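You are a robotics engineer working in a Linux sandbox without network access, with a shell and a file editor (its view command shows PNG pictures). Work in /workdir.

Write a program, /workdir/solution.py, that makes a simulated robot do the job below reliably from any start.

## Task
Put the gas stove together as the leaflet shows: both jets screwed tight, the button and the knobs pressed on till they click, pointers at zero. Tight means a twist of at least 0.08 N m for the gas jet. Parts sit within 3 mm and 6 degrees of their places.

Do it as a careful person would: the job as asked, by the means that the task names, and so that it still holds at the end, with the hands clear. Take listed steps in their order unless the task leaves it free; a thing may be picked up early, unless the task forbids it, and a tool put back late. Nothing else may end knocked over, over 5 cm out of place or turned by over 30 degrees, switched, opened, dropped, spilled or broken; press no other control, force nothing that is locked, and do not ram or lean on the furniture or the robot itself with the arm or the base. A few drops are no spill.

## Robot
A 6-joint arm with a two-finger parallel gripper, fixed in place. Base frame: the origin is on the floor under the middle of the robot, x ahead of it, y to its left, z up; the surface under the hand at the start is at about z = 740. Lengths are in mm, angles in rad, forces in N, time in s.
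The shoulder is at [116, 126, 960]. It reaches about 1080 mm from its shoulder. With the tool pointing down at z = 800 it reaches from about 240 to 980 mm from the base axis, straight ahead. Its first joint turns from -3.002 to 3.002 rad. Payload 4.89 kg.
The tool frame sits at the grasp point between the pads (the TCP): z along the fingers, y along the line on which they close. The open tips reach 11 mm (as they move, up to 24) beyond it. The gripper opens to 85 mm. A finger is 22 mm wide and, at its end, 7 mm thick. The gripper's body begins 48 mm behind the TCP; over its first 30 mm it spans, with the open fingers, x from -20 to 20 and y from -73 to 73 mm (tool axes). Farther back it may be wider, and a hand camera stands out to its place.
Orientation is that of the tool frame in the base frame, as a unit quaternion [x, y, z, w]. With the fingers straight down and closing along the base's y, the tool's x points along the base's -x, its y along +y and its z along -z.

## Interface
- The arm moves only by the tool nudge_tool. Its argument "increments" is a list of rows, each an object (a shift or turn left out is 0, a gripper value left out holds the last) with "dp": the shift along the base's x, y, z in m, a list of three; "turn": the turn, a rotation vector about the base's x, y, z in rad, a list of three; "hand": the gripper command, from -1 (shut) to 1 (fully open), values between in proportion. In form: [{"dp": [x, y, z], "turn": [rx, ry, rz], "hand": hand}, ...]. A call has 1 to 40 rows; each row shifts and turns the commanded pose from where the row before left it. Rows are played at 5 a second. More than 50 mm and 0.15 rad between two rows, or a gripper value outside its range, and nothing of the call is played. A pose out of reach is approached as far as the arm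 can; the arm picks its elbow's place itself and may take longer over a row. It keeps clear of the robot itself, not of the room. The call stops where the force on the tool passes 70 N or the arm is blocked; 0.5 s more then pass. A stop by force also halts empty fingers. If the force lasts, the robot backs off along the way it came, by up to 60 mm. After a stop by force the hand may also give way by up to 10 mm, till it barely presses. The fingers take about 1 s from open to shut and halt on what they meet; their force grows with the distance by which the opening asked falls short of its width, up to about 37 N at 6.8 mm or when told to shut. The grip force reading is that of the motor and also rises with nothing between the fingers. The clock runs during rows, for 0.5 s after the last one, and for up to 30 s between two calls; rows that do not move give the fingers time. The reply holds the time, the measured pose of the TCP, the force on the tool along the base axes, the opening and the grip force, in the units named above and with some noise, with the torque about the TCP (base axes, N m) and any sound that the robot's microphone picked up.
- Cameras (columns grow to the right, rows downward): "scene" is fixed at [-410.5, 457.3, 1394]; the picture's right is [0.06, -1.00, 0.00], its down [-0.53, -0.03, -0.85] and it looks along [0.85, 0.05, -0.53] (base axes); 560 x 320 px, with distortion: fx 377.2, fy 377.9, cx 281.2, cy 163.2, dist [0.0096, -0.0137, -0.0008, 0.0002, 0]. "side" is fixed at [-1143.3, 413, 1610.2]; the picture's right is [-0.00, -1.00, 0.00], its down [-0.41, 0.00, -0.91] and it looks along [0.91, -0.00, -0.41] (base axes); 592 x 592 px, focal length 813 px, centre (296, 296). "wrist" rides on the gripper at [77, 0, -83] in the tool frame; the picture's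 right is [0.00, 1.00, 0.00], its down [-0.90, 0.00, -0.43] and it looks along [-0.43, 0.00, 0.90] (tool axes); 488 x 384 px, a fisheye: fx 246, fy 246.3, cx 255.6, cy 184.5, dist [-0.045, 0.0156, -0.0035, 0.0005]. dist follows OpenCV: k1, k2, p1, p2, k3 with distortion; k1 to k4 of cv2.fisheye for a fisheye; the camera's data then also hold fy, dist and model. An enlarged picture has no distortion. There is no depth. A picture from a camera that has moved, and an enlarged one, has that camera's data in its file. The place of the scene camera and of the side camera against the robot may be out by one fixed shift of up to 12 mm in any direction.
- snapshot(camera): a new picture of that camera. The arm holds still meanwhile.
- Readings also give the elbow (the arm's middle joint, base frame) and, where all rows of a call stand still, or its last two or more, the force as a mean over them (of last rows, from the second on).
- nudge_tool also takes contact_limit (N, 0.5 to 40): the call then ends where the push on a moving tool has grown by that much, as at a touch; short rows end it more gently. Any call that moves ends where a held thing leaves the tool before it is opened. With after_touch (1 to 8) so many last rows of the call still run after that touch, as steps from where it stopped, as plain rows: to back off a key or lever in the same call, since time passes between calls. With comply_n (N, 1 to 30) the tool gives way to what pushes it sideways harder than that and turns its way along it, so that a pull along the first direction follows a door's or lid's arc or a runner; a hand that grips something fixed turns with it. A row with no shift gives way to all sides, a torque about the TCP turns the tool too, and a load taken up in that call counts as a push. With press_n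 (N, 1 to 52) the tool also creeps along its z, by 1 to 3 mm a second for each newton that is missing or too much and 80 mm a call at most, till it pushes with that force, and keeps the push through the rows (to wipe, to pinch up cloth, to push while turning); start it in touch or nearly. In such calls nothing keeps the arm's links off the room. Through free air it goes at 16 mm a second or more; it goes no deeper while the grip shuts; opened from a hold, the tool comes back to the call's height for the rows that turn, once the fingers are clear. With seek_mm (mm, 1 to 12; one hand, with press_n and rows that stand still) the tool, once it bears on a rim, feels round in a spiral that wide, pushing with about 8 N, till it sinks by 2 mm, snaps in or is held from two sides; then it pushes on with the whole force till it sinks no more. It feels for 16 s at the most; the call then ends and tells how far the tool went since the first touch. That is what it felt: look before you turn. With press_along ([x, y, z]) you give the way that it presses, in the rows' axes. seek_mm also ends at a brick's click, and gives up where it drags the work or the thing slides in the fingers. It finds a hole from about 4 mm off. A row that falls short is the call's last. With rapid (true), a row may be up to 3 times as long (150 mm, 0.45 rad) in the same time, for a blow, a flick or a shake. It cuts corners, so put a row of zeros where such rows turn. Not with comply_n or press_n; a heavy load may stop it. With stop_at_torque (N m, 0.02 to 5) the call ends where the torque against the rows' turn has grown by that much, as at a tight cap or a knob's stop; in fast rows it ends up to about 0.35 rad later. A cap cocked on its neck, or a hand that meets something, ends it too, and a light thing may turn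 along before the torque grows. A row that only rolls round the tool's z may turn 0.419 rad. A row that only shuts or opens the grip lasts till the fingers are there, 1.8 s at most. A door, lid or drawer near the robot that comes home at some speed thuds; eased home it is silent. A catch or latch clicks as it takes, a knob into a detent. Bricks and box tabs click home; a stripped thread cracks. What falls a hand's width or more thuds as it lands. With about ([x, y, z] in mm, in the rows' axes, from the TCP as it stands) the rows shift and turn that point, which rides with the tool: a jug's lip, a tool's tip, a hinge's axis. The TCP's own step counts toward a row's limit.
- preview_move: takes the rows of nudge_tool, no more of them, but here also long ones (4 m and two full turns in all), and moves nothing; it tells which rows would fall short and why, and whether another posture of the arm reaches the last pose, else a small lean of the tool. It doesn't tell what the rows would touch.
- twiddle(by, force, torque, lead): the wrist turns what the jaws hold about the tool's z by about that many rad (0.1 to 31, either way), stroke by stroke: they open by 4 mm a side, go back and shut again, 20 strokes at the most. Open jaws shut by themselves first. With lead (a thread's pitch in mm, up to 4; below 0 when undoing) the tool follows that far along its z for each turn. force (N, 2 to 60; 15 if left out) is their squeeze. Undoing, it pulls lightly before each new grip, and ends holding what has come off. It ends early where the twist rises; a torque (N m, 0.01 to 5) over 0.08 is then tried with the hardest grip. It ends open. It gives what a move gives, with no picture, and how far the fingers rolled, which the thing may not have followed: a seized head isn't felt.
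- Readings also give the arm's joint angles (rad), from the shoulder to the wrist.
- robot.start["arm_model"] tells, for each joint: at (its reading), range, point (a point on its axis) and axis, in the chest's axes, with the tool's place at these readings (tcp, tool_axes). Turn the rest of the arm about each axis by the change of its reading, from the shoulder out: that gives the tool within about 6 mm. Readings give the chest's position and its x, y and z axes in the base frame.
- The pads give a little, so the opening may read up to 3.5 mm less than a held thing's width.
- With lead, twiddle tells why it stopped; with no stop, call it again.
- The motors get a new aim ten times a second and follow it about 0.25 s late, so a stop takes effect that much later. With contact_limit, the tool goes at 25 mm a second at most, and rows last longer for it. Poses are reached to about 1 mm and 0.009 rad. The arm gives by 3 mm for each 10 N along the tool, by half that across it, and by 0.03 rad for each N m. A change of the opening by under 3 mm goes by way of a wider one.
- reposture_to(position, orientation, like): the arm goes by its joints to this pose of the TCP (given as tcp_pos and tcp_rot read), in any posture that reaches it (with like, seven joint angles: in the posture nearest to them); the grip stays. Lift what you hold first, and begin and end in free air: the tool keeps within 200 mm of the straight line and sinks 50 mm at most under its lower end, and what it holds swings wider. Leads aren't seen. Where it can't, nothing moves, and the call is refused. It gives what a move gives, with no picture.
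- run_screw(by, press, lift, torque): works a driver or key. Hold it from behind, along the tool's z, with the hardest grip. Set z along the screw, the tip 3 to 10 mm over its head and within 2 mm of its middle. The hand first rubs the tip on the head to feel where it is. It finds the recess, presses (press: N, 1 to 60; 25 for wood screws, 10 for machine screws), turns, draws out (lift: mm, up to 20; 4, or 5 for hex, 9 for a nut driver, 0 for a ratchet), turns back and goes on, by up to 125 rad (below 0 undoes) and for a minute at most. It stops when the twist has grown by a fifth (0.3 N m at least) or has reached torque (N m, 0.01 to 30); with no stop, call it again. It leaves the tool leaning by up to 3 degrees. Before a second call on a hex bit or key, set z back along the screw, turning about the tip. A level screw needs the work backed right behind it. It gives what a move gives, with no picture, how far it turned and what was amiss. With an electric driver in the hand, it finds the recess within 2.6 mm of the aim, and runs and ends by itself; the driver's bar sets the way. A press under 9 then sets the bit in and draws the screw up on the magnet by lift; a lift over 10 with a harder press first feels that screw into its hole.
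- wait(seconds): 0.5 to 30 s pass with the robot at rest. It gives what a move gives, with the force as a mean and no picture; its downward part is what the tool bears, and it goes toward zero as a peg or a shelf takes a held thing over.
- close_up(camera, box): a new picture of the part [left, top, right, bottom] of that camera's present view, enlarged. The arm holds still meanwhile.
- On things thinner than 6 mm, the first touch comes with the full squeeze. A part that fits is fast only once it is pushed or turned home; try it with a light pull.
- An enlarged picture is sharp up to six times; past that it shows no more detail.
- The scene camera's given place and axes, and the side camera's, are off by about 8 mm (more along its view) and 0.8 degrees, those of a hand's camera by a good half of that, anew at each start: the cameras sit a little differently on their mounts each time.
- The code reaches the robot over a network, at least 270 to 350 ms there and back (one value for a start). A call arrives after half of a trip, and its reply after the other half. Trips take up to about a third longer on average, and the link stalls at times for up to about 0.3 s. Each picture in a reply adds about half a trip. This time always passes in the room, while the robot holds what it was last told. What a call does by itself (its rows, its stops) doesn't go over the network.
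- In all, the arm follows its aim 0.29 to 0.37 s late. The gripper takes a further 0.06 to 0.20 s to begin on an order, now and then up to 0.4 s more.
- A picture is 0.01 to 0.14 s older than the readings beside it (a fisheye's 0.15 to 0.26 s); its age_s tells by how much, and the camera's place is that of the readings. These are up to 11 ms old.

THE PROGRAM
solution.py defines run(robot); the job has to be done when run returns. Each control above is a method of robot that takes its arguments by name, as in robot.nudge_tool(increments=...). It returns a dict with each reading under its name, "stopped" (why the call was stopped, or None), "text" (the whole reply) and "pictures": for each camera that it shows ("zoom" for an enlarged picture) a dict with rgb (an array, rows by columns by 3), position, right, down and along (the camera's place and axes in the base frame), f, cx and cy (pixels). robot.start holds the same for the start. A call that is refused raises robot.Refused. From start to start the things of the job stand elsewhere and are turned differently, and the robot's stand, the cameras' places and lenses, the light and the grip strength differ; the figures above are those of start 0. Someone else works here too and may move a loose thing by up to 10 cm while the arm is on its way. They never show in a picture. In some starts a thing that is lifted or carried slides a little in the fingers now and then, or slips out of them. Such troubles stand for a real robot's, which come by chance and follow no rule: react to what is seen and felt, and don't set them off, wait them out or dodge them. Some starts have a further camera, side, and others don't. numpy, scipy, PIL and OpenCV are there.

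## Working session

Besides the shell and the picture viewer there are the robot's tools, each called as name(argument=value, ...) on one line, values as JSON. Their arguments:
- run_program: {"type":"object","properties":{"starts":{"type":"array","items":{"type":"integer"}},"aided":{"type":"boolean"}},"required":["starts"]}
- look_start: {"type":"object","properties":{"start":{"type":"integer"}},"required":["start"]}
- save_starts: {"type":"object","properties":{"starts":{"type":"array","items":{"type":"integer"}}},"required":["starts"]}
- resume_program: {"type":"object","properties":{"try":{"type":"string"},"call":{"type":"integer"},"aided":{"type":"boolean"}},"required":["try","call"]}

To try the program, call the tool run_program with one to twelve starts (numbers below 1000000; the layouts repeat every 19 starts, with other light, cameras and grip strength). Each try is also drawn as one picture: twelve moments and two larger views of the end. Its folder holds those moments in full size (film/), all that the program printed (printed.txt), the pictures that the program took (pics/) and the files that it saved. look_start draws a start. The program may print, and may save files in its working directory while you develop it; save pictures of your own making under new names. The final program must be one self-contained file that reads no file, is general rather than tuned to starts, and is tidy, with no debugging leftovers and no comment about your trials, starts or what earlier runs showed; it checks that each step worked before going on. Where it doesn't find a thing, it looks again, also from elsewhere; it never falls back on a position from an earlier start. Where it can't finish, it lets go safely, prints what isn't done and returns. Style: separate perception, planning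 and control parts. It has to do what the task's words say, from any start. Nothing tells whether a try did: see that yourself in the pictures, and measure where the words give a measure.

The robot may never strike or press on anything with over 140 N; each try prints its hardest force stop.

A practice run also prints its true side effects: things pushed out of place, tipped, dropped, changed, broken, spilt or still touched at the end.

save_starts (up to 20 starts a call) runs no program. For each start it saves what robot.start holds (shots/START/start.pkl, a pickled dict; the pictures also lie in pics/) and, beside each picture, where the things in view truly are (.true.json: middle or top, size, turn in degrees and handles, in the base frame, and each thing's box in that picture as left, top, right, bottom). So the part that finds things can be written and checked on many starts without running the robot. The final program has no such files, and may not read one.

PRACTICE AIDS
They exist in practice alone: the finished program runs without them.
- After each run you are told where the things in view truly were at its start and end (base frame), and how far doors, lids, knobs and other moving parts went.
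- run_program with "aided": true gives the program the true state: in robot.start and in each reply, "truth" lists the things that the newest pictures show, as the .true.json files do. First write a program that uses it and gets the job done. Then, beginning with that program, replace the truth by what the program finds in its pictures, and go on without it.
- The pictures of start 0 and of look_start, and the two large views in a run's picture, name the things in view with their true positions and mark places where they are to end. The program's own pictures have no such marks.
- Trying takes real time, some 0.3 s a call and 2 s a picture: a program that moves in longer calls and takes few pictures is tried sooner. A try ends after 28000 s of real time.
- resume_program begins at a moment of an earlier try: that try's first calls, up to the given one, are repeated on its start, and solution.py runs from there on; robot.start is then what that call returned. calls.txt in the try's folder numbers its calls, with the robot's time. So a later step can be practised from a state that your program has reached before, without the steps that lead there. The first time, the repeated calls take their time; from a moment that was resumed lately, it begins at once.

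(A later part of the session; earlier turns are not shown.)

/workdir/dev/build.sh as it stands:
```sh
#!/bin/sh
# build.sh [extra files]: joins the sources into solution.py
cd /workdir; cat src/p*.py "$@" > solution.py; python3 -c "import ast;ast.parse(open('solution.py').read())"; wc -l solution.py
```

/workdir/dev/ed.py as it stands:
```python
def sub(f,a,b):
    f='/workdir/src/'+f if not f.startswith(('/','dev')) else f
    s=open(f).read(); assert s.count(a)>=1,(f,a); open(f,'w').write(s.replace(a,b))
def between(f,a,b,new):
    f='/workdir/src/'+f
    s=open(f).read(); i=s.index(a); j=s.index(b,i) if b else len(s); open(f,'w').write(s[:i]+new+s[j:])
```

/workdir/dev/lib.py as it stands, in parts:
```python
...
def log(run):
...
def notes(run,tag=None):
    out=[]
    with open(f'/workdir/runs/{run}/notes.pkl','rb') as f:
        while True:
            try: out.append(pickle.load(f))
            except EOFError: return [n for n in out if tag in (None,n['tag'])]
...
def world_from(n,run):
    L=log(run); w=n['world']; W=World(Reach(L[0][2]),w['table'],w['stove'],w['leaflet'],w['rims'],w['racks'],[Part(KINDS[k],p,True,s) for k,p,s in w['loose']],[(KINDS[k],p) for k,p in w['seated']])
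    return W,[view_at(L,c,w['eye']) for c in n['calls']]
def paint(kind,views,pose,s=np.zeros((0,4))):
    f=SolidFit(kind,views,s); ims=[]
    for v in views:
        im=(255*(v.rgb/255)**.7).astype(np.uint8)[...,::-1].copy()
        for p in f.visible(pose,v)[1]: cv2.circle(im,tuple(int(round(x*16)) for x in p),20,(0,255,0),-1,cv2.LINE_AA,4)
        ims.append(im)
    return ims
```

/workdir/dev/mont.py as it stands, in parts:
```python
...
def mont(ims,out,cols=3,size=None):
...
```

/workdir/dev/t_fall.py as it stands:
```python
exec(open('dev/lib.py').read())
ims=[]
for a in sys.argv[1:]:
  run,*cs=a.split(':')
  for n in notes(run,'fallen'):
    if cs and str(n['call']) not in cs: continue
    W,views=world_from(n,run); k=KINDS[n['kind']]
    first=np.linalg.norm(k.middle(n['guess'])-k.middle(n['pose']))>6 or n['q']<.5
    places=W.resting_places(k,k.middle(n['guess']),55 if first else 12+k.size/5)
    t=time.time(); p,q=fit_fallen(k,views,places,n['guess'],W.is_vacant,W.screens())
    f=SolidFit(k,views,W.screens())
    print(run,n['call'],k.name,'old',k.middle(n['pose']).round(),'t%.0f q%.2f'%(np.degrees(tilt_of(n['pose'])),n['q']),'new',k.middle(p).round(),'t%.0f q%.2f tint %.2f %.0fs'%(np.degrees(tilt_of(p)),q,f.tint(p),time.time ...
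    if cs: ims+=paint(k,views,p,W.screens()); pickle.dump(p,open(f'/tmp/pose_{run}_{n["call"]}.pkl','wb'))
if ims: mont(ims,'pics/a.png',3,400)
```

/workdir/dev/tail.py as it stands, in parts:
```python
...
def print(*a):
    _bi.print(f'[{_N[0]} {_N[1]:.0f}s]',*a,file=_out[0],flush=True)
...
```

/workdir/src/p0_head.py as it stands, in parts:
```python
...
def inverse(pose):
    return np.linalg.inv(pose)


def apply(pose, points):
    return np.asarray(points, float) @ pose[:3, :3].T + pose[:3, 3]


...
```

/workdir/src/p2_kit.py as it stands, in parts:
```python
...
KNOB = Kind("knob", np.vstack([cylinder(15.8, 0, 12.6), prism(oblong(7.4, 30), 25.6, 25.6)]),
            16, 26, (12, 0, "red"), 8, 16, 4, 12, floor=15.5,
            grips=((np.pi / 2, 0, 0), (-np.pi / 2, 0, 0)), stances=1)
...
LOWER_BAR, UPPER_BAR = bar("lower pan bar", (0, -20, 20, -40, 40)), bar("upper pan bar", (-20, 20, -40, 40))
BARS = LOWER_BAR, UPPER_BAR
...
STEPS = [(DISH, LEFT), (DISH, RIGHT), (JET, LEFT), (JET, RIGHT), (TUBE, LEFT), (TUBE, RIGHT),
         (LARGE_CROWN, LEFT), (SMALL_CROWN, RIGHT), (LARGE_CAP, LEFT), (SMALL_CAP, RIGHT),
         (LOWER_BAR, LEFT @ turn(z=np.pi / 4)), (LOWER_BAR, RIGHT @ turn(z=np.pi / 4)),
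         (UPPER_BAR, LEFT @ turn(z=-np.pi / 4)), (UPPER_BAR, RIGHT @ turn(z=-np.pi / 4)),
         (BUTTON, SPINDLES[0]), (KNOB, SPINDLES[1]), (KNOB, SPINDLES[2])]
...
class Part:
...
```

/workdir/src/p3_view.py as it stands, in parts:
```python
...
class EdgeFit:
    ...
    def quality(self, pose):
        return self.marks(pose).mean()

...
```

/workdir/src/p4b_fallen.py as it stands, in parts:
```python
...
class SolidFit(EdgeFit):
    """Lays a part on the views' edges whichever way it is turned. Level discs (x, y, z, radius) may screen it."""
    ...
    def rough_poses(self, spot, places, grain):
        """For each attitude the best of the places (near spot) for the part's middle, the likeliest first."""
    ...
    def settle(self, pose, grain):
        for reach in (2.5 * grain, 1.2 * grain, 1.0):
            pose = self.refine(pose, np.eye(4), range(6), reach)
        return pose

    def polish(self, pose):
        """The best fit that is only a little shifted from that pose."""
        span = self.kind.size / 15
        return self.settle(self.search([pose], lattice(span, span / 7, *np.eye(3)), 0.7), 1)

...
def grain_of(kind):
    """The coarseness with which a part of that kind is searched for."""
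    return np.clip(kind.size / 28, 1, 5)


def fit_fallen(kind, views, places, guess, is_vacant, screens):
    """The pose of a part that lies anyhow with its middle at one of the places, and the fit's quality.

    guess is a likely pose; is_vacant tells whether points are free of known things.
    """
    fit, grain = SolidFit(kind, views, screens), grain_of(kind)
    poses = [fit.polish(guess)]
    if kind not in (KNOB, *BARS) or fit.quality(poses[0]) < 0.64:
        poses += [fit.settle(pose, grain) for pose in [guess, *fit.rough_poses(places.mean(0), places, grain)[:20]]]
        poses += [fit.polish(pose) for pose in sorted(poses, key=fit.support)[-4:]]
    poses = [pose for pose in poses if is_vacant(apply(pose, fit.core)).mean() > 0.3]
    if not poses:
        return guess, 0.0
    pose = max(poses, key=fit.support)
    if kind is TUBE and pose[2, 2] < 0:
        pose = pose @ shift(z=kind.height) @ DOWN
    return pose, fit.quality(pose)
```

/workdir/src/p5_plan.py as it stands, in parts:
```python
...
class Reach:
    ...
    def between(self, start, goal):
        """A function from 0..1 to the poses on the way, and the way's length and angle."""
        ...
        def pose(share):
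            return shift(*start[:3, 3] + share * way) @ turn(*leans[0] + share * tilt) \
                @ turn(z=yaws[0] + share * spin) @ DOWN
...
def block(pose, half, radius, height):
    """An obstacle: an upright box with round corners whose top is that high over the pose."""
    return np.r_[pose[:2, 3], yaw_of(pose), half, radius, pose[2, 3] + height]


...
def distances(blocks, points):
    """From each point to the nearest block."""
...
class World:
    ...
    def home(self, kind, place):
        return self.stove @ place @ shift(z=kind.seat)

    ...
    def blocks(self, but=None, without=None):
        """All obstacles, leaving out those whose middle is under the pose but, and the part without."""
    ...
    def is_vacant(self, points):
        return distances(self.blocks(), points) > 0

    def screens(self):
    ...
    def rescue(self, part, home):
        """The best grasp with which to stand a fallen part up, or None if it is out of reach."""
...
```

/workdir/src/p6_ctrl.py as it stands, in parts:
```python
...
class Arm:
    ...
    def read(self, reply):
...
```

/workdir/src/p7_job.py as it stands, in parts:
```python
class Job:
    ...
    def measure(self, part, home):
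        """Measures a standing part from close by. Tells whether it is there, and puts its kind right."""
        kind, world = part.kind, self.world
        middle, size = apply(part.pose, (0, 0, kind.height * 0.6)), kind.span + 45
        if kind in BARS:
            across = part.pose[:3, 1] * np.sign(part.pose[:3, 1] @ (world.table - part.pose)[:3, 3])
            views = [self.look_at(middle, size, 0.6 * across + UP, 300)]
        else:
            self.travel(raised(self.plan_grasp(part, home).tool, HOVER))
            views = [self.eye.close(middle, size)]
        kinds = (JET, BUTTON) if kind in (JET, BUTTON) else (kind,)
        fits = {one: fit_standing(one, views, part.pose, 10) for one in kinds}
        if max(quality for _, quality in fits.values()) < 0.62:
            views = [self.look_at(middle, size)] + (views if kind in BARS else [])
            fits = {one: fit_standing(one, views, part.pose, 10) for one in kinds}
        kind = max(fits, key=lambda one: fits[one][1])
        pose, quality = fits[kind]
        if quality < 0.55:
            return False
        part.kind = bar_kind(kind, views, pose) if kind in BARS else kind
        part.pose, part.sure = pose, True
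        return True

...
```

```bash
cd /workdir; cp final_v1.py solution.py; for s in 33 5 8 12; do echo "#### $s"; sed -n '/DROP/,$p' runs/037_start$s/out.txt | grep -v "nudge_tool\|twiddle\|fit_seated\|fit_held\|insert\|fit_lean\|fit_standing\|overview\|take_stock\|odd_spots" | sed 's/ no truth//; s/ pan bar//' | cut -c1-130; done
```

```text
#### 33
[240 573s] DROP upper [21. 37.  0.]
[241 575s] the part has been dropped 12
[268 637s]   fallen upper near [646, 101, 820] -> [613, 67, 850] t14 q0.69 42s
[275 689s]   fallen upper near [612, 68, 826] -> [612, 68, 850] t14 q0.73 1s
[275 689s] == put_on upper (-90.0 0.0 0.0 y-45.0 t0.0)
[282 713s]   fallen upper near [612, 68, 826] -> [612, 67, 850] t15 q0.72 0s
[290 734s]   take  -> None w 6.1 tool (606.7 54.0 953.2 y54.9 t14.6)
[301 760s]   cross  -> True over -0.0
[311 785s]   is_home  -> True 
[311 785s] == put_on upper (90.0 0.0 0.0 y-45.0 t0.0)
[318 805s]   take  -> None w 6.1 tool (646.8 -427.7 880.2 y5.5 t0.3)
[319 810s] DROP upper [10. 30.  0.]
[320 812s] the part has been dropped 13
[347 870s]   fallen upper near [638, -90, 823] -> [629, -118, 837] t5 q0.56 60s
[353 919s]   fallen upper near [630, -117, 826] -> [630, -118, 833] t5 q0.60 35s
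[361 970s]   fallen upper near [628, -121, 823] -> [663, -92, 838] t64 q0.26 53s
[368 1024s]   fallen upper near [628, 61, 823] -> [684, 47, 825] t132 q0.32 53s
[371 1071s] WATCHDOG
#### 5
[274 648s] DROP upper [34. 47.  0.]
[275 650s] the part has been dropped 12
[302 711s]   fallen upper near [854, 360, 789] -> [857, 366, 788] t180 q0.77 36s
[309 762s]   fallen upper near [855, 366, 788] -> [857, 366, 788] t180 q0.79 0s
[316 782s]   fallen upper near [671, 114, 819] -> [637, 91, 843] t151 q0.30 43s
[323 831s]   fallen upper near [639, 69, 823] -> [650, 73, 865] t134 q0.26 45s
[330 883s]   fallen upper near [777, 306, 817] -> [771, 367, 845] t137 q0.36 45s
[339 937s]   fallen upper near [648, -113, 823] -> [642, -116, 835] t5 q0.51 56s
[348 990s]   fallen upper near [642, -116, 826] -> [644, -115, 833] t5 q0.65 0s
[348 990s] == put_on upper (-90.0 0.0 0.0 y-45.0 t0.0)
[355 1014s]   fallen upper near [644, -115, 826] -> [644, -115, 833] t5 q0.64 30s
[367 1070s]   take  -> None w 6.0 tool (623.7 -107.8 929.6 y-42.5 t5.0)
[375 1090s] WATCHDOG
#### 8
[242 534s] DROP lower [33. 34.  0.]
[243 536s] the part has been dropped 11
[277 607s]   fallen lower near [719, 468, 813] -> [697, 464, 778] t94 q0.84 26s
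[286 653s]   fallen lower near [696, 463, 813] -> [696, 464, 778] t95 q0.86 0s
[286 653s] == put_on lower (90.0 0.0 0.0 y45.0 t0.0)
[295 678s]   fallen lower near [695, 464, 814] -> [696, 464, 778] t95 q0.85 0s
[303 709s]   take  -> None w 18.0 tool (740.1 472.3 825.0 y74.7 t5.0)
[303 709s] == set_down 
[315 749s]   fallen lower near [168, 535, 785] -> [168, 535, 743] t89 q0.86 0s
[324 778s]   take  -> None w 11.9 tool (155.3 609.2 803.7 y30.2 t43.2)
[324 778s] == set_down 
[337 826s]   fallen lower near [511, 342, 815] -> [471, 302, 743] t89 q0.67 22s
[344 865s]   fallen lower near [474, 304, 801] -> [471, 301, 743] t90 q0.79 0s
[355 903s]   take  -> None w 12.4 tool (433.6 363.5 805.8 y-134.8 t25.9)
[355 903s] == set_down 
[356 907s] the part has slipped out of the fingers
[388 979s]   fallen lower near [472, 307, 801] -> [460, 293, 743] t90 q0.86 44s
[397 1029s]   fallen lower near [463, 296, 796] -> [460, 293, 743] t89 q0.89 0s
[397 1029s] == put_on lower (90.0 0.0 0.0 y45.0 t0.0)
[405 1052s]   fallen lower near [462, 296, 796] -> [459, 293, 743] t90 q0.87 0s
[415 1082s]   take  -> None w 12.5 tool (426.6 358.7 805.8 y40.1 t25.7)
[415 1082s] == set_down 
[419 1099s] the part has slipped out of the fingers
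[448 1166s]   fallen lower near [479, 305, 802] -> [469, 291, 743] t90 q0.82 47s
[448 1166s] WATCHDOG
#### 12
[346 859s] DROP lower [42. 48.  0.]
[347 860s] the part has been dropped 11
[377 929s]   fallen lower near [715, 450, 821] -> [739, 437, 805] t67 q0.74 54s
[385 982s]   fallen lower near [740, 438, 819] -> [740, 437, 805] t68 q0.77 0s
[385 982s] == put_on lower (90.0 0.0 0.0 y45.0 t0.0)
[394 1008s]   fallen lower near [740, 438, 819] -> [740, 437, 805] t67 q0.79 0s
[405 1037s]   take  -> None w 11.8 tool (698.9 426.0 906.5 y-99.2 t39.4)
[405 1037s] == set_down 
[419 1088s]   fallen lower near [576, 314, 813] -> [577, 313, 787] t3 q0.70 0s
[448 1154s]   fallen lower near [240, 741, 801] -> [239, 741, 793] t0 q0.60 38s
[448 1154s] WATCHDOG
```

```bash
cd /workdir; cat > /tmp/e.py <<'E'
exec(open('dev/ed.py').read())
sub('p5_plan.py','''        return distances(self.blocks(), points) > 0
''','''        """Whether the points are free of known things, also of a bar that leans aside in its sockets."""
        leaning = [block(self.home(kind, place), (kind.half_length, 0), 14, kind.height + 2)
                   for kind, place in self.seated if kind in BARS]
        return distances(self.blocks() + leaning, points) > 0

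    def is_racked(self, part):
        return part.kind in BARS and part.upright and any(distances([rack], part.pose[:3, 3]) < 0 for rack in self.racks)
''')
sub('p5_plan.py','''        return part.kind in BARS and part.upright and any(distances''','''        return part.upright and any(distances''')
sub('p7_job.py','''                if kind in BARS:
                    part.kind = bar_kind''','''                if kind in BARS and world.is_racked(part):      # elsewhere it is the one that fell
                    part.kind = bar_kind''')
between('p4b_fallen.py','    fit, grain = SolidFit','    if not poses:\n        return guess','''    def vacant(poses):
        return [pose for pose in poses if is_vacant(apply(pose, fit.core)).mean() > 0.3]

    fit, grain = SolidFit(kind, views, screens), grain_of(kind)
    poses = vacant([fit.polish(guess)])
    if not poses or kind not in (KNOB, *BARS) or fit.quality(poses[0]) < 0.64:
        rough = fit.rough_poses(places.mean(0), places, grain)[:20]
        poses += vacant(fit.settle(pose, grain) for pose in [guess, *rough])
        poses += vacant(map(fit.polish, sorted(poses, key=fit.support)[-4:]))
''')
sub('dev/t_fall.py','55 if first','max(55,.55*k.size) if first')
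sub('dev/t_fall.py',"time.time()-t),flush","time.time()-t),'racked',W.is_racked(Part(k,p)),flush")
E
python /tmp/e.py; (python dev/t_fall.py 037_start5:339:309 037_start12:419:448 031_start29:394 > /tmp/o1.txt 2>&1 &) ; cat > /tmp/a.py <<'E'
exec(open('dev/lib.py').read())
run='037_start8'; L=log(run)
for c in [*range(321,332),*range(351,357),*range(412,420)]:
    name,k,r=L[c]
    if name!='nudge_tool': continue
    R=Rotation.from_quat(r['tcp_rot']).as_matrix()
    print(c,len(k['increments']),k.get('contact_limit'),r['tcp_pos'],'z',R[:,2].round(2),'F',r['wrist_force'],'w',r['width'],(r.get('stopped') or '')[:34])
ims=[]
for n in notes(run,'fallen'):
    if n['call'] in (344,405):
        W,v=world_from(n,run); ims+=paint(LOWER_BAR,v,n['pose']); part=Part(LOWER_BAR,n['pose'],True,True); W.loose.append(part)
        g=W.rescue(part,W.home(*STEPS[11])); print((inverse(part.pose)@g.tool).round(2))
mont(ims,'pics/c.png',3,400)
E
python /tmp/a.py; python dev/t_fall.py 037_start33:268:275 034_start37:304 034_start32:408; sleep 10; cat /tmp/o1.txt
```

```text
321 8 5 [155.6, 608.0, 765.0] z [-0.59 -0.34 -0.73] F [0.3, -0.2, 0.3] w 24.4 stopped in row 8: the force on the
322 1 None [155.9, 608.1, 765.4] z [-0.59 -0.34 -0.73] F [0.9, -0.2, -0.2] w 11.9 
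323 4 14 [155.7, 609.0, 773.9] z [-0.59 -0.34 -0.73] F [0.1, 0.0, -1.9] w 11.9 
324 6 None [155.3, 609.2, 803.7] z [-0.59 -0.34 -0.73] F [-0.6, 0.8, -2.0] w 11.9 
325 22 None [425.6, 356.0, 872.5] z [ 0.51  0.51 -0.69] F [0.3, 0.2, -2.6] w 12.7 
326 28 8 [426.3, 357.9, 814.6] z [ 0.51  0.52 -0.69] F [-0.4, -0.3, 1.4] w 12.0 stopped in row 26: the force on th
327 6 None [426.6, 358.2, 816.3] z [ 0.51  0.52 -0.69] F [-0.1, -0.1, -0.5] w 12.0 
328 40 2 [444.6, 376.3, 817.2] z [ 0.51  0.52 -0.69] F [0.2, -0.1, -1.2] w 12.0 stopped in row 40: the force on th
329 6 3 [444.4, 375.6, 810.7] z [ 0.51  0.52 -0.69] F [-0.1, -0.3, -0.8] w 12.0 stopped in row 6: the force on the
330 1 None [444.2, 375.5, 811.0] z [ 0.51  0.51 -0.69] F [-0.8, -0.3, 1.4] w 23.7 
331 7 None [426.4, 357.1, 835.7] z [ 0.51  0.52 -0.69] F [0.2, -0.2, 0.6] w 23.7 
351 3 None [442.7, 373.1, 790.8] z [-0.3  -0.31 -0.9 ] F [0.6, 0.4, -0.4] w 23.4 
352 8 5 [434.6, 363.4, 766.6] z [-0.31 -0.31 -0.9 ] F [-0.2, 0.4, 1.4] w 23.4 stopped in row 8: the force on the
353 1 None [434.5, 363.5, 766.9] z [-0.3  -0.31 -0.9 ] F [-1.0, -0.9, 3.4] w 11.9 
354 4 14 [434.6, 363.4, 775.2] z [-0.31 -0.31 -0.9 ] F [0.4, 0.1, -1.2] w 11.9 
355 6 None [433.6, 363.5, 805.8] z [-0.31 -0.31 -0.9 ] F [-0.6, -0.2, -1.0] w 12.4 
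356 33 None [471.3, 344.7, 909.7] z [-0.39 -0.12 -0.91] F [0.6, -0.9, -0.2] w 0.0 stopped in row 12: the held thing 
412 7 5 [427.4, 359.2, 766.4] z [-0.33 -0.28 -0.9 ] F [-0.2, 0.2, 0.4] w 23.7 stopped in row 7: the force on the
413 1 None [427.5, 359.2, 766.7] z [-0.33 -0.28 -0.9 ] F [0.3, -1.3, 2.2] w 11.8 
414 4 14 [426.8, 357.7, 775.2] z [-0.34 -0.28 -0.9 ] F [-0.4, 0.3, -1.6] w 11.8 
415 6 None [426.6, 358.7, 805.8] z [-0.34 -0.28 -0.9 ] F [0.3, -0.4, -2.2] w 12.5 
416 21 None [425.6, 355.1, 864.6] z [ 0.64  0.63 -0.44] F [-0.2, -0.1, -2.1] w 12.5 
417 28 8 [425.0, 356.0, 804.2] z [ 0.64  0.64 -0.43] F [-0.3, 0.3, 0.4] w 12.3 stopped in row 27: the force on th
418 6 None [425.3, 355.4, 805.6] z [ 0.64  0.64 -0.44] F [-0.4, 0.0, -0.8] w 12.3 
419 40 2 [431.3, 361.2, 806.4] z [ 0.64  0.64 -0.44] F [-1.0, 0.6, -0.6] w 0.2 stopped in row 15: the held thing 
[[ -0.     1.     0.   -70.7 ]
 [  0.44   0.    -0.9   22.29]
 [ -0.9    0.    -0.44  65.63]
 [  0.     0.     0.     1.  ]]
[[-0.    1.    0.   70.7 ]
 [ 0.44  0.   -0.9  22.29]
 [-0.9   0.   -0.44 65.61]
 [ 0.    0.    0.    1.  ]]
037_start33 268 upper pan bar old [613.  67. 850.] t14 q0.69 new [613.  67. 850.] t14 q0.68 tint 0.91 54s racked False
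037_start33 275 upper pan bar old [612.  68. 850.] t14 q0.73 new [612.  68. 850.] t14 q0.73 tint 0.87 0s racked False
034_start37 304 lower pan bar old [650. 451. 793.] t2 q0.67 new [650. 451. 793.] t2 q0.67 tint 0.57 0s racked True
034_start32 408 small burner cap old [573. 424. 792.] t15 q0.43 new [581. 425. 809.] t74 q0.74 tint 0.85 6s racked False
037_start5 309 upper pan bar old [857. 366. 788.] t180 q0.79 new [857. 366. 788.] t180 q0.79 tint 0.97 1s racked False
037_start5 339 upper pan bar old [ 642. -116.  835.] t5 q0.51 new [ 644. -115.  854.] t2 q0.42 tint 0.65 54s racked False
037_start12 419 lower pan bar old [577. 313. 787.] t3 q0.70 new [577. 313. 787.] t3 q0.70 tint 0.79 1s racked False
037_start12 448 lower pan bar old [239. 741. 793.] t0 q0.60 new [239. 741. 793.] t0 q0.60 tint 0.62 24s racked True
031_start29 394 upper pan bar old [507. -52. 787.] t0 q0.65 new [507. -52. 787.] t0 q0.65 tint 0.76 1s racked False
```

View /workdir/pics/c.png

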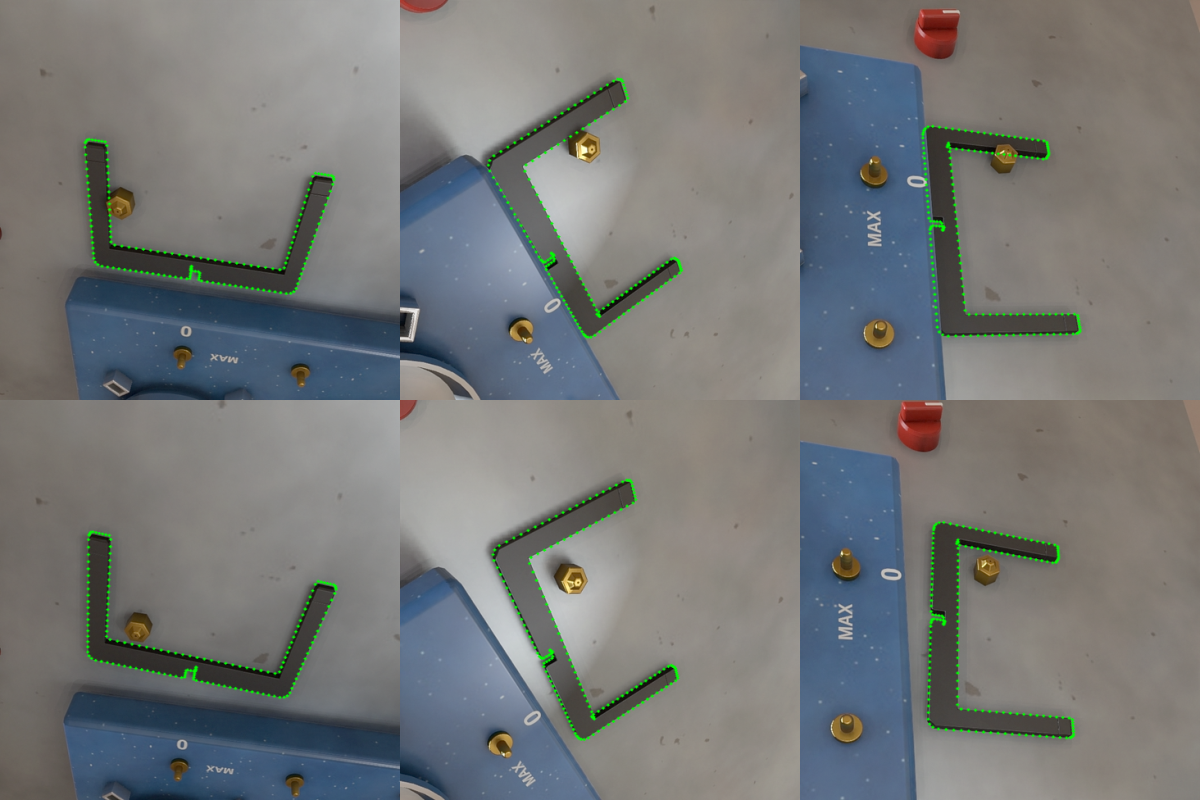

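```bash
cd /workdir; dev/build.sh; awk 'length>120' solution.py | wc -l; python -c "import solution"; diff final_v1.py solution.py; cp solution.py final_v2.py; cp -r src src_bak7
```

```text
2302 solution.py
0
1061a1062,1064
>     def vacant(poses):
>         return [pose for pose in poses if is_vacant(apply(pose, fit.core)).mean() > 0.3]
> 
1063,1067c1066,1070
<     poses = [fit.polish(guess)]
<     if kind not in (KNOB, *BARS) or fit.quality(poses[0]) < 0.64:
<         poses += [fit.settle(pose, grain) for pose in [guess, *fit.rough_poses(places.mean(0), places, grain)[:20]]]
<         poses += [fit.polish(pose) for pose in sorted(poses, key=fit.support)[-4:]]
<     poses = [pose for pose in poses if is_vacant(apply(pose, fit.core)).mean() > 0.3]
---
>     poses = vacant([fit.polish(guess)])
>     if not poses or kind not in (KNOB, *BARS) or fit.quality(poses[0]) < 0.64:
>         rough = fit.rough_poses(places.mean(0), places, grain)[:20]
>         poses += vacant(fit.settle(pose, grain) for pose in [guess, *rough])
>         poses += vacant(map(fit.polish, sorted(poses, key=fit.support)[-4:]))
1325c1328,1334
<         return distances(self.blocks(), points) > 0
---
>         """Whether the points are free of known things, also of a bar that leans aside in its sockets."""
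>         leaning = [block(self.home(kind, place), (kind.half_length, 0), 14, kind.height + 2)
>                    for kind, place in self.seated if kind in BARS]
>         return distances(self.blocks() + leaning, points) > 0
> 
>     def is_racked(self, part):
>         return part.upright and any(distances([rack], part.pose[:3, 3]) < 0 for rack in self.racks)
1928c1937
<                 if kind in BARS:
---
>                 if kind in BARS and world.is_racked(part):      # elsewhere it is the one that fell
1957c1966,1968
<         leads += [(0.5, hint, 55) for hint in hints] + [(0.3, world.home(kind, place), 55) for place in (LEFT, RIGHT)]
---
>         tumble = max(55, 0.55 * kind.size)
>         leads += [(0.5, hint, tumble) for hint in hints]
>         leads += [(0.3, world.home(kind, place), tumble) for place in (LEFT, RIGHT)]
```

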